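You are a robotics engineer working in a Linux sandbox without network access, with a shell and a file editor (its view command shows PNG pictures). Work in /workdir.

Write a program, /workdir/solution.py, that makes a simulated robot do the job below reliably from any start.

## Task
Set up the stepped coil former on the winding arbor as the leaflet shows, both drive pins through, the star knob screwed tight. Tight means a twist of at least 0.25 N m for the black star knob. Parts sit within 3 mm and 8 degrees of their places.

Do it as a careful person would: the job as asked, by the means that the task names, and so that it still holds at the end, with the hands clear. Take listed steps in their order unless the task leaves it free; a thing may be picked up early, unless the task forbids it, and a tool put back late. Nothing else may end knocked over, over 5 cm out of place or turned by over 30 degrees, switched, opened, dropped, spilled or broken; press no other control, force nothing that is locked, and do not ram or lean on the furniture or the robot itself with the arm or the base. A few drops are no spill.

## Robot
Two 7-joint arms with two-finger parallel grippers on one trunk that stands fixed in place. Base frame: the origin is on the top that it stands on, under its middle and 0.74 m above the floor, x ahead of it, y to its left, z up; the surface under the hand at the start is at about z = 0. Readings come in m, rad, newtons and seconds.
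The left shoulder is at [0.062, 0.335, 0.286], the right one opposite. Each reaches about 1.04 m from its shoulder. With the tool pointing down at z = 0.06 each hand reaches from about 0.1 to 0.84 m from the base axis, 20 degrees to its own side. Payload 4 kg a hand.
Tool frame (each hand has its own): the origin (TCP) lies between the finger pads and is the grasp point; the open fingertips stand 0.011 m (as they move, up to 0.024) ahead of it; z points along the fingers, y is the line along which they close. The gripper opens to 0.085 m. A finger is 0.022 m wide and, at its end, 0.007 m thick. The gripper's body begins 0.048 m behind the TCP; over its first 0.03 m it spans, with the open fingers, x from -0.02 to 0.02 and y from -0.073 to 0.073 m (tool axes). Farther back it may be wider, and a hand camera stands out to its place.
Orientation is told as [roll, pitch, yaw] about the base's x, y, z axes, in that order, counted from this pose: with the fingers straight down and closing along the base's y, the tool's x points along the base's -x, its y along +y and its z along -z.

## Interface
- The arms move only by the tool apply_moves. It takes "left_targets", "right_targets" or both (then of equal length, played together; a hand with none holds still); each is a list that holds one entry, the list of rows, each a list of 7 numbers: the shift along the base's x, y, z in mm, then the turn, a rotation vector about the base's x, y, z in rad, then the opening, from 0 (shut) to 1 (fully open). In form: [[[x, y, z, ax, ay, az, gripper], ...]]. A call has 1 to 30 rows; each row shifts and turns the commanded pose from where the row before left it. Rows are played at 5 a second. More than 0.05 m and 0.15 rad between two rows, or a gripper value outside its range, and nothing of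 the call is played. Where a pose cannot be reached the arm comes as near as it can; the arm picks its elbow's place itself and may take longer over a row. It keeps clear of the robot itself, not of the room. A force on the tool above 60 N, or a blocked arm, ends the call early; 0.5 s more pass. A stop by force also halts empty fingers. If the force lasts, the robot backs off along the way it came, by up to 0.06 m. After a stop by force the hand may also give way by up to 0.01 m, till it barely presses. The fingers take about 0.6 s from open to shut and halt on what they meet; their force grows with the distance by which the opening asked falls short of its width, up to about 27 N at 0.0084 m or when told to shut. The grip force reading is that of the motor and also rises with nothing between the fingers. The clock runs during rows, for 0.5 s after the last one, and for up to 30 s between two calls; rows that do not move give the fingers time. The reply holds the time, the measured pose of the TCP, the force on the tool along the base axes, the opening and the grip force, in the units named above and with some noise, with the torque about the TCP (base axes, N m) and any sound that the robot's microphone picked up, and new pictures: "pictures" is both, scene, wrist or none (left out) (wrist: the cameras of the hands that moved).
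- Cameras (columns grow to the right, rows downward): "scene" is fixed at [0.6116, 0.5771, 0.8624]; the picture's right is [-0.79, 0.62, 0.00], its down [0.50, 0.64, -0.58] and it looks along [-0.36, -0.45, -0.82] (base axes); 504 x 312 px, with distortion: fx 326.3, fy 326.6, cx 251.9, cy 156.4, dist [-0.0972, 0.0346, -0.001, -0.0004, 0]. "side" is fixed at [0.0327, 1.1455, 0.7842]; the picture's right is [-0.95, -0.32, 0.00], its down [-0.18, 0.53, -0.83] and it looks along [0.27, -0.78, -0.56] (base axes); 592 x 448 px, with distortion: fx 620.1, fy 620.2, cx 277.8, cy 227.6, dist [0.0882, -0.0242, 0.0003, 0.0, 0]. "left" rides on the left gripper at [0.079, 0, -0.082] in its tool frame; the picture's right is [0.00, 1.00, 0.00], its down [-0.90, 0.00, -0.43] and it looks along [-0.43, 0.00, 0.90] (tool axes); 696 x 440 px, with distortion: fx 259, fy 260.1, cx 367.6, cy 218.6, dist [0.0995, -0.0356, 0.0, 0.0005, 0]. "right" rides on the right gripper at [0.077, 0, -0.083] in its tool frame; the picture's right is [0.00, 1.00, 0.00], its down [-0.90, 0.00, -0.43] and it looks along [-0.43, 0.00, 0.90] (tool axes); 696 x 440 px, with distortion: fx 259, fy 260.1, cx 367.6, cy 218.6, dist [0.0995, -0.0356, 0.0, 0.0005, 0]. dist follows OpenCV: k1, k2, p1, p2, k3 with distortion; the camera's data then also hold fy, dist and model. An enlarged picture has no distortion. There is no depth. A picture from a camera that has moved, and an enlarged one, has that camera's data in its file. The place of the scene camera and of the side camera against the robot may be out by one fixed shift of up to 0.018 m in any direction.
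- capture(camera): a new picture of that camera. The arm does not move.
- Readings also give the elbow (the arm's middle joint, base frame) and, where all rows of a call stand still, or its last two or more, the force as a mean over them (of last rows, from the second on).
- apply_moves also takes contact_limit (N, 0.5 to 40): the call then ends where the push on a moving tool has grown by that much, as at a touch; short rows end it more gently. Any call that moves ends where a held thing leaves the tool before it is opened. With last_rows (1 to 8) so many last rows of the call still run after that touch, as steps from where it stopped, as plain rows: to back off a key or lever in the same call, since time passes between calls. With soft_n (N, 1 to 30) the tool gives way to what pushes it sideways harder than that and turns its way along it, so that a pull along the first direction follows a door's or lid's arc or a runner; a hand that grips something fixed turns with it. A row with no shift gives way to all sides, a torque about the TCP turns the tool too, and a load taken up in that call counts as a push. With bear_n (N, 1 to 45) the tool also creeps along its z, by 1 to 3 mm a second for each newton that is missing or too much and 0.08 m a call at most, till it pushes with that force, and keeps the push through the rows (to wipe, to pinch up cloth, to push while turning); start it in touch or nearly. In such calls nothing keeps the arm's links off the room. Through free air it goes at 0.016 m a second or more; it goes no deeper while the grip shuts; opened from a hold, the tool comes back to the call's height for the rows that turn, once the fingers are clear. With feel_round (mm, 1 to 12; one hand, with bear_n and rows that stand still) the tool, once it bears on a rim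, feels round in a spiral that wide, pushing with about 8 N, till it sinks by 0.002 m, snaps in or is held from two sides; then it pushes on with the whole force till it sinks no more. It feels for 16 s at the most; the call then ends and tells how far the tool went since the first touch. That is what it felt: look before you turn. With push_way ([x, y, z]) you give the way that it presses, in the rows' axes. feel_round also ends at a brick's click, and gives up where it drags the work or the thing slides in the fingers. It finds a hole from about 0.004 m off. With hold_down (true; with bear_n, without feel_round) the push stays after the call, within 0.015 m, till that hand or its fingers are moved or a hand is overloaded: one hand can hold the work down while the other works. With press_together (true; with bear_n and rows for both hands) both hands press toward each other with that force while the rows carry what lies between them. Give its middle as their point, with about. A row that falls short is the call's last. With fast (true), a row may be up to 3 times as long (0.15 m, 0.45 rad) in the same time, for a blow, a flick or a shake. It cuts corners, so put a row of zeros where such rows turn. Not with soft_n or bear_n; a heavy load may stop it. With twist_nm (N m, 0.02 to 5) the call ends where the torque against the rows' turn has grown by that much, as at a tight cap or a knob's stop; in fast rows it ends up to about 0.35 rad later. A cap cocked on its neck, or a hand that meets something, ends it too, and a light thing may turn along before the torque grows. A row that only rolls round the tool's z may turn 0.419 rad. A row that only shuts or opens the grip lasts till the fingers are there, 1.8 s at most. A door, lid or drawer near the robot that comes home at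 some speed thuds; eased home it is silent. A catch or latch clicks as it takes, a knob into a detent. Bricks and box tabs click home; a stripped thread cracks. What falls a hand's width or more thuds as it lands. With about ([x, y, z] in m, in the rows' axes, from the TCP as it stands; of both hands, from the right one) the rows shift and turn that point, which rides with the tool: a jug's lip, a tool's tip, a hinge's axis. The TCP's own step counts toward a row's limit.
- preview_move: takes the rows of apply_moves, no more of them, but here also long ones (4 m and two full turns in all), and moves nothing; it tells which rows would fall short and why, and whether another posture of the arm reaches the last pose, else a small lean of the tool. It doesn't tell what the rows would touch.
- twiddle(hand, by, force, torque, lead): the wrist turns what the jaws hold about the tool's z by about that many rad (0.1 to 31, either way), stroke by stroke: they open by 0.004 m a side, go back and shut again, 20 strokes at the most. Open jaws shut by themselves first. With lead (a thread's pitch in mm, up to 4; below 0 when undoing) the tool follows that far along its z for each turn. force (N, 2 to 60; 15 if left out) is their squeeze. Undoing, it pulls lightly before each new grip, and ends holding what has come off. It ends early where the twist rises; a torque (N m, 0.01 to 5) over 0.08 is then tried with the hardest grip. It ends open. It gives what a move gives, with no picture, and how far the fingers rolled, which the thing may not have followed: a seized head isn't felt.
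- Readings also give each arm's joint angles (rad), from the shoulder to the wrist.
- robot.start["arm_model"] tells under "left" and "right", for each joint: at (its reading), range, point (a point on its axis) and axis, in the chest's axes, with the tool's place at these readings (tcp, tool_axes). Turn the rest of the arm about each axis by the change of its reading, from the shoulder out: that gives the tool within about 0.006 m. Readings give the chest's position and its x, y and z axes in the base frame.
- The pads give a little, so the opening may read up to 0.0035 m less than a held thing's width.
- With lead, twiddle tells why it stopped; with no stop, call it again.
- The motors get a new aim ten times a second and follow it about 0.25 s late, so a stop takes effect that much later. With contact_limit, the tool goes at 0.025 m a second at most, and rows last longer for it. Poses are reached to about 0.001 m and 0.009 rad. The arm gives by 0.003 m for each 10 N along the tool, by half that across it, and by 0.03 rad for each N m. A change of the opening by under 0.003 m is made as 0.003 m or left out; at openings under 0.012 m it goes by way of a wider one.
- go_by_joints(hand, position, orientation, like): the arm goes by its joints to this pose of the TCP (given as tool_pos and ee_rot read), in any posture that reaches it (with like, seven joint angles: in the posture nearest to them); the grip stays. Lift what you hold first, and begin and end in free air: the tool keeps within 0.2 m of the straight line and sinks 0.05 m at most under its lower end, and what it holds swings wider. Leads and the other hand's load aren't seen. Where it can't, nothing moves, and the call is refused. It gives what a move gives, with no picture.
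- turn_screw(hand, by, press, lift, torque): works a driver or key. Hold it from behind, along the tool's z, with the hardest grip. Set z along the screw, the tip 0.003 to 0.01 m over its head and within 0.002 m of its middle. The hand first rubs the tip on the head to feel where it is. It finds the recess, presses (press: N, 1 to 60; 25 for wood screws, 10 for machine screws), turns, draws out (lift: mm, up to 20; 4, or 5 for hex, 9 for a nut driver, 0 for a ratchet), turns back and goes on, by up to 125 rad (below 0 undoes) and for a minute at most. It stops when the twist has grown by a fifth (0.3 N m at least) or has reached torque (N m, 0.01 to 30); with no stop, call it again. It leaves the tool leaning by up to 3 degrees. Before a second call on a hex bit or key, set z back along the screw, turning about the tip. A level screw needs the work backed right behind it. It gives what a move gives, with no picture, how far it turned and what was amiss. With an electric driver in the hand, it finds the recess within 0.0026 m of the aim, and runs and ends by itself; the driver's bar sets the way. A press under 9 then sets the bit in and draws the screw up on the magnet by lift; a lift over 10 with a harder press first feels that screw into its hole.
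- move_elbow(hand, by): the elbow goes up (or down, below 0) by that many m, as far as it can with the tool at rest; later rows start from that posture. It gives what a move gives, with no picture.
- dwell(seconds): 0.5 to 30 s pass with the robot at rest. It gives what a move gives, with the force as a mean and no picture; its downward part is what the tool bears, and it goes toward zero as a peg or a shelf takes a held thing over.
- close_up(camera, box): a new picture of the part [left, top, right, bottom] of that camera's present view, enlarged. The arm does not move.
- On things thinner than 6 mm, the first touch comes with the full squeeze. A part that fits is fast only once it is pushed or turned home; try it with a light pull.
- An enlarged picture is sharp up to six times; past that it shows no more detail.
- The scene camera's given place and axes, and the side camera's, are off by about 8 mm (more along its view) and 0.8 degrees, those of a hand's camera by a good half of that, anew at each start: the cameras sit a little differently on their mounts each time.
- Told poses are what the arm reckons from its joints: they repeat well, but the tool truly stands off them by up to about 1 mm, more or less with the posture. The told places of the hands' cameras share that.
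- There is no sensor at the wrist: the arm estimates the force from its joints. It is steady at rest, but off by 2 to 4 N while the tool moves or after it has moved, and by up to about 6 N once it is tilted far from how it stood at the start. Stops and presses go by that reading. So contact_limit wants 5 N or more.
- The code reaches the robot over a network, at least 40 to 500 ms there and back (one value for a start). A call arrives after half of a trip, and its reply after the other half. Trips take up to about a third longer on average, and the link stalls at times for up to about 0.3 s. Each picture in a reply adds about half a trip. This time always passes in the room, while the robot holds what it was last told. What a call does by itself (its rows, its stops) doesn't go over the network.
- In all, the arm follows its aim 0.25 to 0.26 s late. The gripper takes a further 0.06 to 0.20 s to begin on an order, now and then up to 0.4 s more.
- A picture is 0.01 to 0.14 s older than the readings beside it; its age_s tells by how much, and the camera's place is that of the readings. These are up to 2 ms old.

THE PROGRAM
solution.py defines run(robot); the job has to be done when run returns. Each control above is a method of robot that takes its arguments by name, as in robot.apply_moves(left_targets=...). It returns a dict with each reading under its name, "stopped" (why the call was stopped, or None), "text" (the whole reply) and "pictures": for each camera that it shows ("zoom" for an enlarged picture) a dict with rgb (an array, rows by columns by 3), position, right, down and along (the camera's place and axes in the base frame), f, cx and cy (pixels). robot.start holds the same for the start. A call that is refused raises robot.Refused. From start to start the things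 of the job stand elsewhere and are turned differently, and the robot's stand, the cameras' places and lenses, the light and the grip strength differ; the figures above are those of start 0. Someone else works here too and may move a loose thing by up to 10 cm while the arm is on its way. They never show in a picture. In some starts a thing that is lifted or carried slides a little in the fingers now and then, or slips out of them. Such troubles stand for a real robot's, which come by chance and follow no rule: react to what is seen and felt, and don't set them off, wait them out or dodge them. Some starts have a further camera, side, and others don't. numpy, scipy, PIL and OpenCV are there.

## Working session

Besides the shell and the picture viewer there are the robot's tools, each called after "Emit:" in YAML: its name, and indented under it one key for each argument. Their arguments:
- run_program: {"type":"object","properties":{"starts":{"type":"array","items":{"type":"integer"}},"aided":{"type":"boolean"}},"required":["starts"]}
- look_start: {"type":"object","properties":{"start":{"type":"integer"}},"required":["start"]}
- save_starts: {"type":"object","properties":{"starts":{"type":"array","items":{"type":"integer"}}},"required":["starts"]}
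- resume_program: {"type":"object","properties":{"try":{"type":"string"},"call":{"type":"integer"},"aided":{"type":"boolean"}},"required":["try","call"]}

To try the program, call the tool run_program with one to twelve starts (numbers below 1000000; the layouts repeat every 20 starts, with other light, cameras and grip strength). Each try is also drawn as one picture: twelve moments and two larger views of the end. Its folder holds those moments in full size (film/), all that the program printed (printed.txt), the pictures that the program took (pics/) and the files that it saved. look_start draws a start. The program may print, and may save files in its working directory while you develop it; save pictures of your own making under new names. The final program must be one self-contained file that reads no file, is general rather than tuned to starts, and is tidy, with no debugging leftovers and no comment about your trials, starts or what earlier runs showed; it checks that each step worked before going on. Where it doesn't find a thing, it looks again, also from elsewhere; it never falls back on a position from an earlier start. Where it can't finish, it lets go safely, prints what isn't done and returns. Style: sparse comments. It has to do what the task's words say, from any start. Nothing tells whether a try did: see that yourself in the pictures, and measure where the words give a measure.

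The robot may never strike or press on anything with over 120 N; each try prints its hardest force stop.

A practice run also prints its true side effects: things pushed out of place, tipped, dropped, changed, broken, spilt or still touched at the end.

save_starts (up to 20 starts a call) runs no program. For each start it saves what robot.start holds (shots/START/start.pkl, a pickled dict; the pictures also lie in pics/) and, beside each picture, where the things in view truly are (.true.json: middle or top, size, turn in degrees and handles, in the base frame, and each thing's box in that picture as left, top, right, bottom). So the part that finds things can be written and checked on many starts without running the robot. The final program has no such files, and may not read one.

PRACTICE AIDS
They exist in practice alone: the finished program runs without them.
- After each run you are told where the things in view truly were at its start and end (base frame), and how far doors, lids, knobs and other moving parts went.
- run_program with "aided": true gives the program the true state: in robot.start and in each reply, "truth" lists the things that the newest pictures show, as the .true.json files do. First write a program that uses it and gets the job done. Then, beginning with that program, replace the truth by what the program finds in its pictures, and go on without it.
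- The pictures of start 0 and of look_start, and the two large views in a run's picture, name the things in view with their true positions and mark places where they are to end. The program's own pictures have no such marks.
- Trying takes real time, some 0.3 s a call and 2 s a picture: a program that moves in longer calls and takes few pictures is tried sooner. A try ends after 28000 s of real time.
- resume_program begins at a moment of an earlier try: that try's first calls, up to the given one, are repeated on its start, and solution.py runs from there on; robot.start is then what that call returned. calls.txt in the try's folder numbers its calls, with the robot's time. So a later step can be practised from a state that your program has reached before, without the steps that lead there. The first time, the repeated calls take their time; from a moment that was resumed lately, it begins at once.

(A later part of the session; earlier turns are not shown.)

```bash
cd /workdir && cat src/e_plan.py src/f_work.py
```

```text
# ---------------------------------------------------------------- choosing a grip

# Height of the fingertips' lowest corner over the thing's foot.
GRIP_DEPTH = {'plate': -0.0025, 'block': 0.002, 'collar': 0.003, 'knob': 0.008, 'pin': 0.0725}
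TILTS = (0, 0.12, 0.24, 0.33, 0.42, 0.52, 0.62, -0.2, -0.33, -0.45, -0.58)
PARK = {'right': flat(0.36, -0.36, 0.48, -PI / 2) @ DOWN, 'left': flat(0.28, 0.58, 0.45, PI / 2) @ DOWN}
CARRY = 0.21


class Grip:
    """A way to hold a thing: tool is the tool's pose in the thing's frame, once that is turned by spin."""

    def __init__(self, arm, kind, spin, tilt, offset, gap, floor, lengthwise=False, roll=0.0):
        self.arm, self.kind, self.spin, self.tilt, self.offset, self.roll = arm, kind, spin, tilt, offset, roll
        self.width = kind.length if lengthwise else kind.width
        self.opening = self.width + gap
        low = max(GRIP_DEPTH[kind.family], floor) + 0.011 * abs(np.sin(tilt))
        self.tool = (turn('z', lengthwise * PI / 2) @ shift(offset, 0, low) @ turn('y', tilt) @ DOWN
                     @ shift(z=-tip_reach(self.width)))
        self.mounts = not lengthwise and abs(offset) < 0.016 and not (kind is KNOB and tilt)
        self.cost = (abs(tilt) * (2 if tilt < 0 else 1) + 15 * abs(offset) + 600 * offset ** 2
                     + 30 * (0.02 - gap) + 0.5 * lengthwise + 8 * abs(roll))

    def on(self, pose):
        return pose @ flat(0, 0, self.width / 2 * abs(self.roll), self.spin) @ turn('x', self.roll) @ self.tool

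    def load(self):
        """Points on the held thing, in the tool's frame."""
        return apply(inv(self.tool), np.vstack([s.skin(0.01) for s in self.kind.solids]))


def aloft(pose, kind=None):
    return at_height(pose, CARRY + 0.07 * (kind is PIN))


def cheapest(options):
    return sorted(options, key=lambda option: option[0])


class Planner:
    def __init__(self, arms, bench):
        self.arms, self.bench, self.shunned = arms, bench, []

    def strain(self, arm, pose, kind):
        """How awkward it is to come down to a pose; inf where the arm cannot."""
        low, high = arm.posture(pose), arm.posture(aloft(pose, kind))
        if low is None or high is None or abs(high[5]) > 1.95:
            return np.inf
        spin = max(abs(high[6]), abs(high[6] + 0.4 * wrap(low[6] - high[6], PI)))
        if spin > 2.8:
            return np.inf
        across = max(0, arm.side * pose[1, 3])
        return 0.05 * spin + max(0, spin - 2.3) + 2 * max(0, low[3] - 2.42) + max(0, 1.0 - low[3]) + across

    def crowding(self, arm, pose, openings, solids):
        """How tight it is round the hand and arm at a pose; inf where they would touch something."""
        points = apply(pose, np.vstack([gripper_points(o) for o in openings]))
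        if clearance(points[::9], solids, 0.002) < 0.0015:
            return np.inf
        idle = PARK['left' if arm.name == 'right' else 'right']
        joints = arm.forward(arm.posture(pose))[1]
        links = np.linspace(joints[:-1], joints[1:], 4).reshape(-1, 3)
        room = min(clearance(points, solids, 0.01),
                   clearance(points, self.bench.tall() + [rod(*idle[:2, 3], idle[2, 3] - 0.03, 1, 0.11)], 0.02) - 0.008,
                   clearance(links, self.bench.walls + [self.bench.leaflet], 0.08) - 0.06)
        return np.inf if room < 0.0015 else 90 * max(0, 0.009 - room)

    def placing(self, grip, tool, goal, solids):
        """The cost of bringing a held thing to a goal, and the better of its two ways round there."""
        best = np.inf, None
        shank = rod(0, 0, 0.06, TIP, 0.005).moved(self.bench.arbor)
        for way in (goal, goal @ turn('z', PI)):
            cost = self.strain(grip.arm, way @ tool, grip.kind)
            if cost < best[0] and shank.distance(apply(way @ tool, gripper_points(grip.width))).min() > 0.002:
                cost += self.crowding(grip.arm, shift(z=0.005) @ way @ tool, [min(OPEN, grip.width + 0.01)], solids)
                best = cheapest([best, (cost, way)])[0]
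        return best

    def off_arbor(self, thing=None):
        return [s for s in self.bench.solids(thing) if apart(s.pose, self.bench.arbor) > 0.03]

    def grips(self, thing):
        kind, floor = thing.kind, 0.001 - thing.pose[2, 3]
        ways = [(0, False, 0)]
        if kind in STACK:
            ways += [(0.007, False, 0), (-0.007, False, 0)]
        if kind.family == 'block':
            end = (kind.length - kind.width) / 2 + 0.005
            ways += [(x, False, 0) for x in (0.015, -0.015, end, -end)] + [(0, True, 0)]
            ways += [(x, False, roll) for x in (0, end, -end) for roll in (0.17, -0.17)]
        for arm, spin, tilt, (offset, lengthwise, roll), gap in itertools.product(
                self.arms, np.arange(0, 6.2, kind.period or PI / 6), TILTS, ways, (0.02, 0.012, 0.007)):
            grip = Grip(arm, kind, spin, tilt, offset, gap, floor, lengthwise, roll)
            if grip.opening < OPEN and not any(
                    arm is a and angle_between(grip.on(thing.pose), pose) < 0.05 for a, pose in self.shunned):
                yield grip

    def choose(self, thing, goal=None, near=None):
        """The best grip on a thing; with a goal, one that also serves there. near: an arm that is at hand."""
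        options = []
        for grip in self.grips(thing):
            if goal is None or grip.mounts:
                pose = grip.on(thing.pose)
                cost = grip.cost + self.strain(grip.arm, pose, grip.kind)
                if near:
                    cost += 0.3 * min(1, angle_between(near.pose, pose)) + 0.5 * (grip.arm is not near)
                options.append((cost, grip))
        solids, off_arbor = self.bench.solids(thing), self.off_arbor(thing)
        best, at_goal = (np.inf, None), {}
        for cost, grip in cheapest(options):
            if cost >= best[0]:
                break
            key = grip.arm.name, grip.tilt, grip.offset
            if goal is not None and key not in at_goal:
                at_goal[key] = self.placing(grip, grip.tool, goal, off_arbor)[0]
            cost += at_goal.get(key, 0)
            if cost < best[0]:
                cost += self.crowding(grip.arm, grip.on(thing.pose), [grip.width, grip.opening], solids)
                best = cheapest([best, (cost, grip)])[0]
        return best[1]

    def free_spot(self, grip, tool):
        """A clear place on the bench, easy for this arm, where it can set down what it holds."""
        solids, spots = self.bench.solids(), []
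        shoulder = SHOULDER[:2] * (1, grip.arm.side)
        for x, y in itertools.product(np.arange(0.16, 0.52, 0.02), np.arange(-0.44, 0.44, 0.02)):
            reach = np.linalg.norm((x, y) - shoulder)
            if 0.29 < reach < 0.55:
                room = clearance(np.array([[x, y, 0.004]]), solids, 0.11)
                if room > grip.kind.length / 2 + 0.012:
                    heading = np.arctan2(y - shoulder[1], x - shoulder[0])
                    spots.append((0.1 * abs(reach - 0.38) - room, flat(x, y, 0, heading)))
        for _, spot in cheapest(spots)[:40]:
            for yaw in (PI / 2, 0.8, -0.8, 0):
                cost, way = self.placing(grip, tool, spot @ turn('z', yaw), solids)
                if cost < 0.6:
                    return way
        return None


# ---------------------------------------------------------------- getting about and looking round

# Hand, x, y, yaw. The first three cover the bench; the others are for a second look.
LOOKOUTS = [(0, 0.33, -0.30, -1.57), (1, 0.33, 0.27, 1.57), (0, 0.33, 0.0, -1.57),
            (0, 0.30, -0.36, -0.3), (0, 0.30, -0.12, -2.7), (1, 0.30, 0.10, 0.3), (1, 0.36, 0.42, 2.7)]
WHOLE_BENCH = np.array([0.34, -0.05]), (0.33, 0.62)


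class Workplace:
    def __init__(self, robot):
        self.robot, self.arms = robot, [Arm(robot, 'right'), Arm(robot, 'left')]
        self.bench = self.planner = None

    def clear_way(self, arm, stops):
        """Whether hand and load stay clear of everything on the way through these joint angles."""
        points = np.vstack([gripper_points(arm.opening)[::4]] + ([arm.hold.load()] if arm.hold else []))
        solids = self.bench.solids()
        poses = [arm.forward(q)[0] for a, b in zip(stops, stops[1:]) for q in np.linspace(a, b, 24)]
        room = np.array([clearance(apply(pose, points), solids, 0.025) for pose in poses])
        return room.min() > min(room[0], room[-1]) - 0.004

    def fly(self, arm, target):
        """Goes up, over to the place by the joints, and down."""
        if self.bench is None:
            return arm.swing(target)
        floor = aloft(target, arm.hold and arm.hold.kind)[2, 3]
        for height in floor + np.array([0, 0.05, 0.1]):
            if arm.pose[2, 3] < height - 0.01:
                arm.move(at_height(arm.pose, height))
            end = arm.posture(at_height(target, max(height, target[2, 3])))
            if end is None:
                break
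            middle = arm.posture(flat(0.33, -0.15 * arm.side, height + 0.05) @ DOWN)[:6]
            for route in ([end], [np.r_[middle, arm.joints[6]], np.r_[middle, end[6]], end]):
                if self.clear_way(arm, [arm.joints] + route):
                    for joints in route[:-1]:
                        arm.swing(arm.forward(joints)[0])
                    arm.swing(at_height(target, max(height, target[2, 3])))
                    return arm.move(target) if target[2, 3] < height else None
        raise Trouble(f'there is no clear way for the {arm.name} arm')

    def park(self, arm):
        if np.linalg.norm((arm.pose - PARK[arm.name])[:3, 3]) > 0.02:
            self.fly(arm, PARK[arm.name])

    def travel(self, arm, target):
        self.park(self.arms[arm is self.arms[0]])
        self.fly(arm, target)

    def look_out(self, hand, x, y, yaw):
        arm = self.arms[hand]
        (self.travel if self.bench or abs(y) < 0.2 else self.fly)(arm, flat(x, y, 0.33, yaw) @ DOWN)
        view = arm.look()
        if arm.grey is None:
            view.grey = arm.grey = view.bench_grey()
        return view

    def survey(self):
        """Finds the leaflet's stand and the arbor, sets the cameras right on the arbor, and lists the parts."""
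        left, views = self.arms[1], []
        left.move(flat(0.33, max(0.3, left.pose[1, 3]), 0.33) @ DOWN)
        for lookout in LOOKOUTS:
            views.append(self.look_out(*lookout))
            leaflet = find_leaflet(views) if len(views) > 2 else None
            if leaflet is not None:
                screens = Bench(np.eye(4), leaflet).tall()[:1] + ROBOT
                arbors = distinct(thing for view in views for thing in
                                  find(view, ARBOR, (0.35, 0), (0.2, 0.3), screens, (-0.008, 0, 0.008)))
                if arbors:
                    break
        else:
            raise Trouble('the arbor and the leaflet were not found')
        self.bench = Bench(at_height(arbors[0].pose, 0), leaflet)
        self.planner = Planner(self.arms, self.bench)
        first, second = (self.calibrate(arm) for arm in self.arms)
        self.bench.arbor = second @ turn('z', wrap(yaw_of(first) - yaw_of(second), PI) / 2)
        for view, (hand, *_) in zip(views, LOOKOUTS):
            view.camera = view.told @ self.arms[hand].fix
        self.bench.notice(views, *WHOLE_BENCH)

    def calibrate(self, arm):
        """Finds how the camera sits on the hand, from views of the arbor from three sides."""
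        for height in (0.16, 0.19, 0.22):
            views, poses = [], []
            for yaw in (0.3, 1.57, 2.9):
                over = flat(*self.bench.arbor[:2, 3], height, -arm.side * yaw) @ DOWN
                arm.swing(over) if views else self.travel(arm, over)
                views.append(arm.look(apply(self.bench.arbor, (0, 0, 0.02)), 0.085))
                pose = spot_arbor(views[-1], self.bench.arbor, 0.03)
                poses.append(pose @ turn('z', PI) if poses and angle_between(pose, poses[0]) > PI / 2 else pose)
            fix, arbor, share = solve_mount(views, poses)
            if share > 0.5:
                arm.fix, self.bench.arbor = fix, arbor
                return arbor
        raise Trouble(f'the {arm.name} camera gives no steady view of the arbor')

    def look_at(self, place):
        """Takes a closer look at a place, with the arm that is better placed for it."""
        poses = [(arm, flat(*place[:2, 3], 0.25, yaw) @ DOWN) for arm in self.arms for yaw in np.arange(0, 6, PI / 4)]
        solids = self.bench.solids()
        for cost, arm, pose in cheapest([(self.planner.strain(arm, pose, None), arm, pose) for arm, pose in poses]):
            if cost < np.inf and self.planner.crowding(arm, pose, [OPEN], solids) == 0:
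                self.travel(arm, pose)
                arm.grip(OPEN)
                return self.bench.notice([arm.look()], place[:3, 3], (0.16, 0.16))

    def seek(self, kind):
        """The known things of a kind; where there is none, it looks round till it finds one."""
        for lookout in [None] + LOOKOUTS:
            if lookout:
                self.bench.notice([self.look_out(*lookout)], *WHOLE_BENCH)
            things = [thing for thing in self.bench.things if thing.kind is kind]
            if things:
                return things
        raise Trouble(f'no {kind.name} is to be seen')


def spot_arbor(view, near, half):
    """The bare arbor's pose in a view whose camera may be a little out of place."""
    found = [hit for z in np.arange(-0.012, 0.013, 0.006) for hit in
             view.search(ARBOR, flat(*near[:2, 3], FLANGE + z), (half, half), MM, [0.0], floor=0)]
    slack = (5 * MM, 5 * MM, 5 * MM, 0.005, 0.005)
    pose = view.fit(ARBOR, max(found, key=lambda hit: hit[0])[1], slack + (0,), reach=2.5 * MM)[0]
    turned = np.array([pose @ turn('z', yaw) for yaw in np.arange(0, PI, 0.04)])
    return view.fit(ARBOR, view.best_of(ARBOR.edges[len(ARBOR.outline):], turned), slack + (0.05,))[0]
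```

```bash
cd /workdir && cat src/g_job.py
```

```text
# ---------------------------------------------------------------- the job

COLLAR_SEAT, KNOB_SEAT, PIN_SEAT, THREAD_START, PITCH = STACK_TOP, 0.100, 0.014, 0.1095, 1.5
HEIGHTS = FLANGE + np.cumsum([0] + [kind.height for kind in STACK])
STEPS = ([(kind, shift(z=z)) for kind, z in zip(STACK, HEIGHTS)]
         + [(PIN, shift(x, 0, PIN_SEAT)) for x in (PIN_OFFSET, -PIN_OFFSET)]
         + [(COLLAR, shift(z=COLLAR_SEAT)), (KNOB, shift(z=KNOB_SEAT))])


def fit_in_hand(view, kind, tool):
    """The pose of a held thing, which may have slid and swung between the pads, and the share of its edges met."""
    slack = (3 * MM, 1.5 * MM if kind is PIN else 0.5 * MM, 3 * MM, 0.015, 0.05, 0.3 if kind is KNOB else 0.01)
    first = view.fit(kind, view.tool @ inv(tool), slack, reach=2.5 * MM)
    if first[1] > 0.85:
        return first
    pivot = view.tool @ shift(z=0.015)
    slides = [pivot @ shift(x, 0, z) @ turn('y', a) @ inv(pivot) @ first[0] for x, z, a in itertools.product(
        np.arange(-0.012, 0.0121, 0.0015), np.arange(-0.009, 0.0151, 0.0015), np.arange(-0.4, 0.41, 0.025))]
    second = view.fit(kind, view.best_of(view.edges(kind, first[0]), np.array(slides)), slack)
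    return second if second[1] > first[1] + 0.03 else first


class Job(Workplace):
    def plan(self, kind, goal, near):
        things = sorted(self.seek(kind), key=lambda thing: apart(thing.pose, near.pose if near else goal))
        for aim in (goal, None):
            for thing in things:
                grip = self.planner.choose(thing, aim, near)
                if grip:
                    grip.mounts = aim is not None
                    return thing, grip
        self.look_at(things[0].pose)
        raise Trouble(f'the hands cannot get at the {kind.name}')

    def approach(self, kind, goal):
        """Brings a hand over a thing of this kind, with a grip that suits what the hand's camera shows."""
        near = None
        for _ in range(6):
            thing, grip = self.plan(kind, goal, near)
            arm, pose = grip.arm, grip.on(thing.pose)
            if arm is near and apart(arm.pose, pose) < 0.02 and angle_between(arm.pose, pose) < 0.3:
                arm.move(aloft(pose))
                if arm.reaches(pose):
                    return thing, grip
                self.planner.shunned.append((arm, pose))
            else:
                arm.opening, near = OPEN, arm
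                self.travel(arm, aloft(pose))
                arm.grip(OPEN)
                self.bench.notice([arm.look()], thing.pose[:3, 3], (0.16, 0.16))
        raise Trouble(f'no way was found to take the {kind.name}')

    def take(self, thing, grip):
        arm, kind = grip.arm, thing.kind
        tips = apply(grip.on(thing.pose), (0, 0, tip_reach(grip.opening)))[2]
        rise = shift(z=max(0.036, thing.pose[2, 3] + kind.height + 0.014) - tips)
        arm.opening = grip.opening
        arm.move(rise @ grip.on(thing.pose))
        view = arm.look(apply(thing.pose, (0, 0, kind.height)), kind.length / 2 + 0.02)
        pose, share = measure(view, kind, thing.pose, self.bench.solids(thing), 3 * MM)
        if share < 0.45:
            raise Trouble(f'the {kind.name} is no longer where it was')
        thing.pose, pose = pose, grip.on(pose)
        arm.settle(rise @ pose, 0.6 * MM)
        arm.creep((pose, 0.004))
        if arm.pose[2, 3] > pose[2, 3] + 0.003:
            self.planner.shunned.append((arm, pose))
            raise Trouble(f'the fingers met something on the way to the {kind.name}')
        arm.grip(0)
        if abs(arm.width - grip.width) > 0.004:
            arm.grip(grip.opening)
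            raise Trouble(f'the fingers did not get the {kind.name}')
        arm.hold = grip
        self.bench.things.remove(thing)
        arm.move(shift(z=0.045 if kind is PIN else 0.015) @ pose, 0.008)

    def check_load(self, arm):
        """Sees how the held thing now sits in the fingers, and tells by how much that has changed."""
        grip, kind = arm.hold, arm.hold.kind
        view = arm.look(apply(arm.pose @ inv(grip.tool), (0, 0, kind.height / 2)), max(kind.length, kind.height) / 2 + 0.02)
        before = view.tool @ inv(grip.tool)
        pose, share = fit_in_hand(view, kind, grip.tool)
        if share < 0.4:
            raise Trouble(f'the {kind.name} cannot be made out in the fingers')
        if kind is KNOB:
            pose = pose @ turn('z', -yaw_of(inv(before) @ pose))
        grip.tool = inv(pose) @ view.tool
        return np.linalg.norm((pose - before)[:3, 3]) + 0.05 * angle_between(pose, before)

    def sight_arbor(self, arm, seat):
        """Measures load and arbor afresh, from a place where the one does not hide the other."""
        bench, grip = self.bench, arm.hold
        hover = bench.arbor @ at_height(seat, TIP + 0.02) @ grip.tool
        camera = hover @ arm.mount
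        ray = camera[:3, :3] @ (0, -0.44, 1)
        aim = camera[:3, 3] + ray * (0.02 - camera[2, 3]) / ray[2]
        self.travel(arm, shift(*(bench.arbor[:2, 3] - aim[:2])) @ hover)
        view = arm.look(apply(bench.arbor, (0, 0, 0.03)), 0.085)
        self.check_load(arm)
        screens = bench.on_arbor() + grip.kind.at(view.tool @ inv(grip.tool))
        pose, share = view.fit(ARBOR, bench.arbor, (3 * MM, 3 * MM, MM, 0, 0, 0), screens, 2.5 * MM)
        if share < 0.45:
            raise Trouble('the arbor is not where it was')
        bench.arbor = pose
        if grip.kind is PIN:
            plate, share = view.fit(STACK[-1], pose @ shift(z=HEIGHTS[-2]), (MM, MM, 0.5 * MM, 0, 0, 0.03), screens)
            return flat(*plate[:2, 3], pose[2, 3], yaw_of(plate)) if share > 0.45 else pose
        return pose

    def best_way(self, grip, seat):
        """The seat, turned so that the arm is best placed there."""
        arm, goal = grip.arm, self.bench.arbor @ seat
        if grip.kind is KNOB:
            ways = [(arm.posture(goal @ turn('z', a) @ grip.tool), a) for a in np.arange(0, 2 * PI, 0.1)]
            return seat @ turn('z', min((abs(q[6] - 1.5 * arm.side), a) for q, a in ways if q is not None)[1])
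        way = self.planner.placing(grip, grip.tool, goal, self.planner.off_arbor())[1]
        if way is None:
            raise Trouble(f'the {grip.kind.name} sits too badly in the fingers')
        return inv(self.bench.arbor) @ way

    def thread_on(self, arm, seat):
        """Lowers the held thing over the arbor's shank, or a pin into its holes, as far as the fingers can follow."""
        grip, kind = arm.hold, arm.hold.kind
        for _ in range(4):
            arbor = self.sight_arbor(arm, self.best_way(grip, seat))
            goal = arbor @ self.best_way(grip, seat)

            def over(height):
                return shift(z=height - seat[2, 3]) @ goal @ grip.tool

            arm.move(over(TIP + 0.012))
            for _ in range(3):
                arm.move(over((STACK_TOP if kind is PIN else TIP) + 0.005))
                if kind is PIN or self.check_load(arm) < MM:
                    break
            end = over(THREAD_START) if kind is KNOB else self.release_pose(grip, goal)
            if not arm.reaches(end):
                raise Trouble(f'the {arm.name} arm cannot reach the seat of the {kind.name}')
            arm.settle(over((STACK_TOP if kind is PIN else TIP) + 0.004))
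            if kind in STACK:
                self.pass_shoulder(arm, over(SHANK_TOP), end)
            else:
                arm.creep((at_height(end, arm.pose[2, 3] - 0.009), 0.0015), (end, 0.004))
            if arm.pose[2, 3] < end[2, 3] + 0.0025:
                return goal
            arm.move(at_height(arm.pose, over(TIP + 0.012)[2, 3]), 0.01)
        raise Trouble(f'the {kind.name} does not go on')

    def pass_shoulder(self, arm, shoulder, end):
        """Goes down the thread, lines up once more over the square shank, and feels for it if it catches."""
        for height, step in ((0.008, 0.004), (0.004, 0.002), (0.0015, 0.002)):
            arm.creep((shift(z=height) @ shoulder, step))
            if arm.stopped:
                return
        arm.creep((at_height(shoulder, max(end[2, 3], shoulder[2, 3] - 0.004)), 0.001))
        if arm.stopped and arm.pose[2, 3] > shoulder[2, 3] - 0.002:
            arm.play(arm.still(2), bear_n=7, feel_round=2, push_way=[0, 0, -1])
        if end[2, 3] + 0.001 < arm.pose[2, 3] < shoulder[2, 3] - 0.002:
            arm.creep((end, 0.004))

    def release_pose(self, grip, goal):
        """The tool's lowest pose over a goal at which the fingers are still clear of what lies under it."""
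        under = [s for s in self.bench.on_arbor() if s.size[2] < 0.05]
        points = apply(goal @ grip.tool, gripper_points(grip.width))
        lift = next((z for z in np.arange(0.0005, 0.012, 0.0005) if clearance(points + (0, 0, z), under) > MM), 0.012)
        return shift(z=lift) @ goal @ grip.tool

    def let_go(self, arm, height=0.17):
        arm.grip(arm.hold.width + 0.012 if arm.hold else arm.opening)
        arm.move(shift(z=0.02) @ arm.pose, 0.008)
        arm.move(at_height(arm.pose, max(height, arm.pose[2, 3])))

    def put_aside(self, arm):
        grip = arm.hold
        spot = self.planner.free_spot(grip, grip.tool)
        if spot is None:
            raise Trouble(f'there is no room to put the {grip.kind.name} down')
        self.travel(arm, shift(z=0.03) @ spot @ grip.tool)
        arm.creep((shift(z=0.004 if grip.kind.family == 'plate' else 0.0005) @ spot @ grip.tool, 0.004))
        self.let_go(arm)
        self.bench.things.append(Thing(grip.kind, spot))

    def is_seated(self, arm, kind, goal):
        arm.grip(OPEN)
        view = arm.look(apply(goal, (0, 0, kind.height)), kind.length / 2 + 0.025)
        if kind is KNOB:
            goal = view.best_of(kind.edges, np.array([goal @ turn('z', a) for a in np.arange(0, kind.period, 0.04)]))
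        pose, share = view.fit(kind, goal, (MM, MM, 4 * MM, 0.03, 0.03, 0.05 if kind.period else 0), self.bench.on_arbor())
        return share > 0.5 and np.linalg.norm((pose - goal)[:3, 3]) < 0.003 and lean_of(pose) < 0.07

    def twiddle(self, arm, by, torque):
        arm.hold = None
        arm.read(self.robot.twiddle(hand=arm.name, by=by, force=20, torque=torque, lead=PITCH))
        arm.opening = min(OPEN, float(arm.width))
        return bool(arm.stopped)

    def screw_down(self, arm, goal):
        """Runs the knob down by half turns until it bears, then tightens it."""
        start = arm.pose
        for _ in range(20):
            seated = self.twiddle(arm, 3.0, 0.15)
            arm.move(at_height(start, arm.pose[2, 3]))
            if seated:
                break
        else:
            raise Trouble('the knob does not come down')
        if not self.twiddle(arm, 1.2, 0.38):
            raise Trouble('the knob does not get tight')

    def install(self, kind, seat):
        thing, grip = self.approach(kind, self.bench.arbor @ seat)
        self.take(thing, grip)
        arm = grip.arm
        if not grip.mounts:
            self.put_aside(arm)
            return False
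        goal = self.thread_on(arm, seat)
        if kind is KNOB:
            self.screw_down(arm, goal)
        self.let_go(arm)
        if not self.is_seated(arm, kind, goal):
            raise Trouble(f'the {kind.name} is not on its seat')
        return True

    def recover(self):
        for arm in self.arms:
            if arm.pose[2, 3] < CARRY - 0.01:
                arm.move(aloft(arm.pose, arm.hold and arm.hold.kind), 0.012)
            if arm.hold:
                self.put_aside(arm)
            if arm.pose[2, 3] < 0.4:
                arm.grip(OPEN)
                self.bench.notice([arm.look()], arm.pose[:3, 3], (0.2, 0.2))

    def build(self):
        self.survey()
        for kind, seat in STEPS[len(self.bench.mounted):]:
            for _ in range(8):
                try:
                    self.recover() if _ else None
                    if self.install(kind, seat):
                        break
                except Trouble as trouble:
                    print(f'Trying again: {trouble}.')
            else:
                raise Trouble(f'the {kind.name} could not be put on')
            self.bench.mounted.append((kind, seat))
            self.planner.shunned.clear()


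def run(robot):
    job = Job(robot)
    try:
        job.build()
        print('The coil former is set up and the knob is tight.')
    except Trouble as trouble:
        print(f'Not done: {trouble}.')
    for arm in job.arms:
        job.park(arm)
```

```bash
cd /workdir && cat dbg.py res.py m.py dv.py build.sh; ls runs
```

```text
# ==== debug hooks
import time as _time, pickle as _pickle, sys as _sys
np.set_printoptions(precision=1, suppress=True, linewidth=200)
_LOG = open('log.txt', 'w'); _S = {'n': 0, 'truth': [], 't': 0, 'calls': 0, 'views': {}}
def _log(*a): print(f"[{_S['calls']}|{_S['t']:.0f}]", *a, file=_LOG, flush=True)
_print = print
def print(*a, **k):
    _print(*a, **k)
    if 'file' not in k: _log('PRINT', *a)
def _p(T): return f"{T[:3,3]*1e3} y{np.degrees(yaw_of(T)):.1f} l{np.degrees(lean_of(T)):.1f}"
class _Rob:
    def __init__(s, r): s.r = r; s.start = r.start; s.Refused = r.Refused
    def __getattr__(s, n):
        f = getattr(s.r, n)
        def g(**k):
            _S['calls'] += 1
            try: r = f(**k)
            except s.r.Refused as e: _log('REFUSED', n, e); raise
            _S['t'] = r.get('t', _S['t'])
            if r.get('truth'): _S['truth'] = r['truth']
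            snd = [l for l in r['text'].split('\n') if 'sound' in l or 'heard' in l or 'short' in l or 'reach' in l and 'every row' not in l]
            if r.get('stopped') or snd: _log('  call', n, r.get('stopped'), snd)
            if k.get('feel_round'): _log('  feel', r['text'].split('chest axes')[1][55:].replace('\n', ' | '))
            if n == 'twiddle': _log('  twiddle', r.get('fingers rolled'), r.get('strokes'), np.array(r[k['hand']+'_tool_pos'])*1e3, r[k['hand']+'_joint angles'], r[k['hand']+'_force'])
            return r
        return g
_look = Arm.look
def _l(s, *a):
    v = _look(s, *a); _S['n'] += 1; v.n = _S['n']; v.by = _sys._getframe(1).f_code.co_name
    v.name = f"v{v.n:03d}_{v.by}"
    _pickle.dump(dict(pic={**v.lens, 'rgb': cv2.imencode('.png', v.lens['rgb'])[1]}, fix=s.fix, tool=v.tool, opening=float(s.width), grey=s.grey, hand=s.name, truth=_S['truth'],
                      hold=s.hold and (s.hold.kind.name, s.hold.tool)), open(v.name + '.pkl', 'wb'))
    _log('  look', v.name, s.name)
    return v
Arm.look = _l
_fit = View.fit
def _f(s, kind, pose, slack, others=(), reach=1.6*MM):
    p, q = _fit(s, kind, pose, slack, others, reach)
    who = [_sys._getframe(i).f_code.co_name for i in (1, 2)]
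    if 'find' not in who:
        d = inv(pose) @ p; tr = ''
        ts = [t for t in _S['truth'] if kind.name.split()[-1] in t['name'] and kind.name.split()[0] in t['name']]
        if ts:
            c = apply(p, (0, 0, {'arbor': .0575}.get(kind.family, kind.height/2)))
            t = min(ts, key=lambda t: np.linalg.norm(c - t['centre'])); tr = f"err {(c - t['centre'])*1e3} {wrap(np.degrees(yaw_of(p)) - t['yaw'], 180):.1f}"
        _log('    fit', who[0], kind.name, f'{q:.2f}', 'd', d[:3, 3]*1e3, np.degrees(rotvec(d)), '->', _p(p), tr)
        im = s.rgb.astype(np.uint8)[:, :, ::-1].copy(); E = moved_edges(p, s.edges(kind, p)); E = E[s.shows(E[:, :3], kind.at(p) + list(others))]
        if len(E):
            for u in s.project(E[:, :3]): cv2.circle(im, tuple(np.round(u*16).astype(int).tolist()), 16, (0, 255, 0), -1, cv2.LINE_AA, 4)
        cv2.imwrite(s.name + '.jpg', im)
    return p, q
View.fit = _f
def _wrap(cls, name, show):
    f = getattr(cls, name)
    def g(s, *a, **k):
        t0 = _time.process_time(); r = f(s, *a, **k); _log(name, show(s, a, r), f'cpu {_time.process_time()-t0:.1f}'); return r
    setattr(cls, name, g)
_wrap(Job, 'plan', lambda s, a, r: f"{r[0].kind.name} {_p(r[0].pose)} {r[1].arm.name} spin {r[1].spin:.1f} tilt {r[1].tilt} off {r[1].offset} gap {r[1].opening-r[1].width:.3f} roll {r[1].roll} mounts {r[1].mounts}")
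_wrap(Bench, 'notice', lambda s, a, r: ' '.join(f"{t.kind.name[0]}{t.kind.family[:2]}({t.pose[0,3]*1e3:.0f},{t.pose[1,3]*1e3:.0f},{t.pose[2,3]*1e3:.0f}|{t.score:.1f})" for t in s.things))
_wrap(Workplace, 'calibrate', lambda s, a, r: f"{a[0].name} {_p(r)} fix {a[0].fix[:3,3]*1e3} {rotvec(a[0].fix)*1e3}")
_wrap(Arm, 'creep', lambda s, a, r: f"{s.name} off {(s.pose-a[-1][0])[:3,3]*1e3} F {s.force} {s.stopped}")
_wrap(Job, 'is_seated', lambda s, a, r: f"{a[1].name} {r}")
_run = run
def run(robot): _run(_Rob(robot))
import io as _io, base64 as _b64, zlib as _zl
_KINDS = {k.name: k for k in LOOSE + [ARBOR]}
def _dump(job):
    st = dict(arms=[dict(model=a.model, chest=a.chest, mount=a.mount, fix=a.fix, grey=a.grey, lens={**a.lens, 'rgb': np.zeros(a.lens['rgb'].shape, np.uint8)}) for a in job.arms],
              bench={k: v for k, v in vars(job.bench).items() if k not in ('things', 'mounted')},
              things=[(t.kind.name, t.pose, t.score) for t in job.bench.things], mounted=[(k.name, s) for k, s in job.bench.mounted])
    def enc(v): return ('S', v.pose, v.size, v.corner) if isinstance(v, Solid) else [enc(x) for x in v] if isinstance(v, list) else v
    st['bench'] = {k: enc(v) for k, v in st['bench'].items()}
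    open(f"state{_S['calls']:04d}.z", 'wb').write(_zl.compress(_pickle.dumps(st)))
def _restore(robot, blob):
    st = _pickle.loads(_zl.decompress(_b64.b64decode(blob)))
    def dec(v): return Solid(v[1], *v[2], v[3]) if isinstance(v, tuple) and v[0] == 'S' else [dec(x) for x in v] if isinstance(v, list) else v
    r = robot.r.dwell(seconds=0.5); a0 = st['arms']
    robot.start = {**r, 'arm_model': {'right': a0[0]['model'], 'left': a0[1]['model']}, 'chest position': a0[0]['chest'], 'pictures': {'right': a0[0]['lens'], 'left': a0[1]['lens']}}
    def survey(job):
        for a, d in zip(job.arms, a0): vars(a).update(d)
        job.bench = Bench(st['bench']['arbor'], np.eye(4)); vars(job.bench).update({k: dec(v) for k, v in st['bench'].items()})
        job.bench.things = [Thing(_KINDS[n], p, s) for n, p, s in st['things']]; job.bench.mounted = [(_KINDS[n], s) for n, s in st['mounted']]
        job.planner = Planner(job.arms, job.bench)
    Job.survey = survey
_inst, _rec = Job.install, Job.recover
def _i(s, *a): _dump(s); _log('STEP', a[0].name); return _inst(s, *a)
def _r(s, *a): _dump(s); return _rec(s, *a)
Job.install, Job.recover = _i, _r
def run(robot):
    robot = _Rob(robot)
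    if '_RESUME' in globals(): _S['calls'] = _RESUME[0] + 1; _restore(robot, _RESUME[1])
    try: globals().get('_test', _run)(robot)
    except SystemExit: pass
import sys,glob,base64,os
# usage: res.py run call [extra.py]  : builds solution.py resuming from the last state at or before call
os.system('sh /workdir/build.sh'); run,call=sys.argv[1],int(sys.argv[2])
f=max(f for f in glob.glob(f'/workdir/runs/{run}/state*.z') if int(f[-6:-2])<=call); print(f)
with open('/workdir/solution.py','a') as o:
    o.write(f"\n_RESUME=({call},{base64.b64encode(open(f,'rb').read())!r})\n")
    for x in sys.argv[3:]: o.write(open(x).read() if x.endswith('.py') else x+'\n')
import sys,cv2,glob
from dm import mont
d=sys.argv[1]; fs=[f for n in sys.argv[4:] for f in sorted(glob.glob(f'/workdir/runs/{d}/v{int(n):03d}*.pkl'))]
import pickle,os
ims=[cv2.imread(f[:-3]+'jpg') if os.path.exists(f[:-3]+'jpg') and not os.environ.get('RAW') else cv2.imdecode(pickle.load(open(f,'rb'))['pic']['rgb'],1)[:,:,::-1] for f in fs]
mont(ims,int(sys.argv[2]),int(sys.argv[3]),'/workdir/v/a.png',[f.split('/')[-1][:-4] for f in fs])
from lib import *
import pickle,glob
from dm import mont
np.set_printoptions(precision=2,suppress=True,linewidth=170)
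KINDS={k.name:k for k in LOOSE}
def load(run,n):
    f=glob.glob(f'/workdir/runs/{run}*/v{n:03d}*.pkl')[0]; d=pickle.load(open(f,'rb'))
    d['pic']['rgb']=cv2.imdecode(d['pic']['rgb'],1); v=View(d['pic'],d['fix'],d['tool'],d['opening'],d['grey']); v.d=d; v.name=f.split('/')[-1][:-4]
    return v
def draw(v,E,solids=(),s=1,col=(0,255,0),im=None,gain=1):
    if im is None: im=cv2.resize(np.clip(v.rgb*gain,0,255).astype(np.uint8)[:,:,::-1],None,fx=s,fy=s,interpolation=cv2.INTER_CUBIC)
    if len(E):
      E=E[v.shows(E[:,:3],solids)]
      for u in v.project(E[:,:3]): cv2.circle(im,tuple(np.round(((u+.5)*s-.5)*16).astype(int).tolist()),14,col,-1,cv2.LINE_AA,4)
    return im
def crop(v,p,r,s=1,im=None,gain=1):
    if im is None: im=draw(v,[],s=s,gain=gain)
    u=(v.project(np.array(p))*s).astype(int); r*=s
    return im[max(0,u[1]-r):u[1]+r,max(0,u[0]-r):u[0]+r]
#!/bin/sh
cd /workdir; cat src/[a-y]_*.py > lib.py; cat lib.py dbg.py > solution.py
002_start0
003_start0
004_start0
005_start0
006_start21
006_start22
006_start23
006_start24
006_start25
006_start26
006_start27
006_start28
006_start29
006_start30
006_start31
006_start32
007_start21
008_start21
009_start21
010_start21
011_start21
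012_start8
013_start21
014_start21
015_start21
016_start22
016_start23
016_start24
016_start28
017_start28
018_start25
018_start26
018_start27
018_start29
018_start30
018_start31
018_start40
```

```bash
cd /workdir && cat runs/018_start26/printed.txt; grep -n "slipped" runs/018_start26/log.txt | head; tail -n 75 runs/018_start26/log.txt | cut -c1-230; ls runs/018_start26 | head -5
```

```text
Trying again: the small cheek plate slipped out of the fingers.
Trying again: the small cheek plate is no longer where it was.
Trying again: the small cheek plate is no longer where it was.
Trying again: the small cheek plate is no longer where it was.
Trying again: the small cheek plate is no longer where it was.
Trying again: the small cheek plate is no longer where it was.
Trying again: the small cheek plate is no longer where it was.
Trying again: the small cheek plate is no longer where it was.
Not done: the small cheek plate could not be put on.
177:[260|473] PRINT Trying again: the small cheek plate slipped out of the fingers.
[262|474]   look v048_recover left
[262|474] notice spl(383,203,16|0.5) dpi(450,-156,4|0.0) dpi(451,-113,4|0.0) bco(350,-334,0|0.0) skn(265,-274,0|0.0) cpu 0.2
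[262|474] STEP small cheek plate
[262|474] plan small cheek plate [382.9 202.6  16. ] y89.4 l0.0 left spin 0.0 tilt 0 off 0 gap 0.020 roll 0 mounts True cpu 0.3
[265|478]   look v049_approach left
[265|478] notice spl(384,203,16|0.6) dpi(450,-156,4|0.0) dpi(451,-113,4|0.0) bco(350,-334,0|0.0) skn(265,-274,0|0.0) cpu 0.2
[265|478] plan small cheek plate [384.1 202.5  16. ] y90.1 l0.0 left spin 0.0 tilt 0 off 0 gap 0.020 roll 0 mounts True cpu 0.2
[269|482]   look v050_take left
[269|482]     fit measure small cheek plate 0.32 d [ 0.4  0.4 -3. ] [ 3.6 -0.3 -0.1] -> [383.8 202.9  13. ] y90.0 l3.6 err [ 0.9 -2.1  4.5] -0.0
[269|482]     fit measure small cheek plate 0.29 d [ 0.5 -0.1  0. ] [0.  0.  0.2] -> [383.8 201.5  16. ] y90.2 l0.0 err [ 0.8 -3.5  7.5] 0.2
[269|482] PRINT Trying again: the small cheek plate is no longer where it was.
[272|487]   look v051_recover left
[272|487] notice spl(384,203,16|0.6) dpi(450,-156,4|0.0) dpi(451,-113,4|0.0) bco(350,-334,0|0.0) skn(265,-274,0|0.0) cpu 0.3
[272|487] STEP small cheek plate
[272|487] plan small cheek plate [384.2 202.7  16. ] y89.8 l0.0 left spin 0.0 tilt 0 off 0 gap 0.020 roll 0 mounts True cpu 0.3
[275|490]   look v052_approach left
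[275|490] notice spl(384,203,16|0.6) dpi(450,-156,4|0.0) dpi(451,-113,4|0.0) bco(350,-334,0|0.0) skn(265,-274,0|0.0) cpu 0.2
[275|490] plan small cheek plate [384.3 202.5  16. ] y89.7 l0.0 left spin 0.0 tilt 0 off 0 gap 0.020 roll 0 mounts True cpu 0.2
[279|494]   look v053_take left
[279|494]     fit measure small cheek plate 0.27 d [ 0.8  0.3 -3.9] [ 1.5 -1.3  0.6] -> [384.  203.4  12.1] y90.3 l2.0 err [ 1.1 -1.7  3.6] 0.3
[279|494] PRINT Trying again: the small cheek plate is no longer where it was.
[282|499]   look v054_recover left
[282|499] notice spl(384,203,16|0.7) dpi(450,-156,4|0.0) dpi(451,-113,4|0.0) bco(350,-334,0|0.0) skn(265,-274,0|0.0) cpu 0.2
[282|499] STEP small cheek plate
[282|499] plan small cheek plate [384.  202.9  16. ] y89.8 l0.0 left spin 0.0 tilt 0 off 0 gap 0.020 roll 0 mounts True cpu 0.4
[285|502]   look v055_approach left
[285|502] notice spl(384,203,16|0.7) dpi(450,-156,4|0.0) dpi(451,-113,4|0.0) bco(350,-334,0|0.0) skn(265,-274,0|0.0) cpu 0.2
[285|502] plan small cheek plate [384.3 202.8  16. ] y90.0 l0.0 left spin 0.0 tilt 0 off 0 gap 0.020 roll 0 mounts True cpu 0.2
[289|506]   look v056_take left
[289|506]     fit measure small cheek plate 0.32 d [ 0.5  0.2 -3.6] [-0.  -1.1  0.2] -> [384.1 203.2  12.4] y90.1 l1.1 err [ 1.1 -1.8  3.9] 0.1
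[289|506]     fit measure small cheek plate 0.30 d [0.5 0.3 0. ] [0. 0. 0.] -> [383.7 201.4  16. ] y90.2 l0.0 err [ 0.7 -3.6  7.5] 0.2
[289|506] PRINT Trying again: the small cheek plate is no longer where it was.
[292|512]   look v057_recover left
[292|512] notice spl(384,203,16|0.6) dpi(450,-156,4|0.0) dpi(451,-113,4|0.0) bco(350,-334,0|0.0) skn(265,-274,0|0.0) cpu 0.2
[292|512] STEP small cheek plate
[292|512] plan small cheek plate [384.1 202.6  16. ] y89.9 l0.0 left spin 0.0 tilt 0 off 0 gap 0.020 roll 0 mounts True cpu 0.4
[295|514]   look v058_approach left
[295|514] notice spl(384,202,16|0.6) dpi(450,-156,4|0.0) dpi(451,-113,4|0.0) bco(350,-334,0|0.0) skn(265,-274,0|0.0) cpu 0.2
[295|514] plan small cheek plate [384.  202.4  16. ] y90.2 l0.0 left spin 0.0 tilt 0 off 0 gap 0.020 roll 0 mounts True cpu 0.2
[299|518]   look v059_take left
[299|518]     fit measure small cheek plate 0.30 d [ 1.2  0.2 -3.7] [ 1.8 -2.5  0.6] -> [383.8 203.6  12.3] y90.7 l3.1 err [ 0.8 -1.5  3.8] 0.7
[299|518]     fit measure small cheek plate 0.30 d [ 0.1 -0.   0. ] [ 0.   0.  -0.6] -> [383.7 201.4  16. ] y90.1 l0.0 err [ 0.7 -3.6  7.5] 0.1
[299|518] PRINT Trying again: the small cheek plate is no longer where it was.
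[302|524]   look v060_recover left
[302|524] notice spl(384,203,16|0.6) dpi(450,-156,4|0.0) dpi(451,-113,4|0.0) bco(350,-334,0|0.0) skn(265,-274,0|0.0) cpu 0.2
[302|524] STEP small cheek plate
[302|524] plan small cheek plate [384.4 202.6  16. ] y90.1 l0.0 left spin 0.0 tilt 0 off 0 gap 0.020 roll 0 mounts True cpu 0.3
[305|527]   look v061_approach left
[305|527] notice spl(384,203,16|0.7) dpi(450,-156,4|0.0) dpi(451,-113,4|0.0) bco(350,-334,0|0.0) skn(265,-274,0|0.0) cpu 0.2
[305|527] plan small cheek plate [384.2 202.5  16. ] y89.8 l0.0 left spin 0.0 tilt 0 off 0 gap 0.020 roll 0 mounts True cpu 0.2
[309|531]   look v062_take left
[309|531]     fit measure small cheek plate 0.33 d [ 0.7  0.1 -3.3] [ 1.6 -2.2  1.3] -> [384.1 203.3  12.7] y91.1 l2.7 err [ 1.2 -1.8  4.1] 1.1
[309|531]     fit measure small cheek plate 0.32 d [0.2 0.  0. ] [ 0.   0.  -0.9] -> [384.  201.3  16. ] y90.2 l0.0 err [ 1.  -3.7  7.5] 0.2
[309|531] PRINT Trying again: the small cheek plate is no longer where it was.
[312|536]   look v063_recover left
[312|536] notice spl(384,202,16|0.7) dpi(450,-156,4|0.0) dpi(451,-113,4|0.0) bco(350,-334,0|0.0) skn(265,-274,0|0.0) cpu 0.2
[312|536] STEP small cheek plate
[312|536] plan small cheek plate [384.3 202.5  16. ] y90.0 l0.0 left spin 0.0 tilt 0 off 0 gap 0.020 roll 0 mounts True cpu 0.3
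[315|539]   look v064_approach left
[315|539] notice spl(384,202,16|0.6) dpi(450,-156,4|0.0) dpi(451,-113,4|0.0) bco(350,-334,0|0.0) skn(265,-274,0|0.0) cpu 0.2
[315|539] plan small cheek plate [384.3 202.4  16. ] y90.1 l0.0 left spin 0.0 tilt 0 off 0 gap 0.020 roll 0 mounts True cpu 0.2
[319|543]   look v065_take left
[319|543]     fit measure small cheek plate 0.29 d [ 1.1  0.5 -3.9] [ 2.5 -1.9  1.2] -> [383.8 203.4  12.1] y91.3 l3.1 err [ 0.9 -1.6  3.6] 1.3
[319|543] PRINT Trying again: the small cheek plate is no longer where it was.
[322|548]   look v066_recover left
[322|548] notice spl(384,202,16|0.6) dpi(450,-156,4|0.0) dpi(451,-113,4|0.0) bco(350,-334,0|0.0) skn(265,-274,0|0.0) cpu 0.3
[322|548] STEP small cheek plate
[322|548] plan small cheek plate [383.9 202.3  16. ] y90.0 l0.0 left spin 0.0 tilt 0 off 0 gap 0.020 roll 0 mounts True cpu 0.3
[325|551]   look v067_approach left
[325|551] notice spl(384,203,16|0.7) dpi(450,-156,4|0.0) dpi(451,-113,4|0.0) bco(350,-334,0|0.0) skn(265,-274,0|0.0) cpu 0.2
[325|551] plan small cheek plate [384.3 202.5  16. ] y90.2 l0.0 left spin 0.0 tilt 0 off 0 gap 0.020 roll 0 mounts True cpu 0.2
[329|556]   look v068_take left
[329|556]     fit measure small cheek plate 0.32 d [ 1.2  0.2 -4.4] [ 1.1 -3.   0.6] -> [384.1 203.7  11.6] y90.8 l3.2 err [ 1.1 -1.5  3.1] 0.8
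[329|556] PRINT Trying again: the small cheek plate is no longer where it was.
[329|556] PRINT Not done: the small cheek plate could not be put on.
calls.txt
film
film.png
log.txt
pics
```

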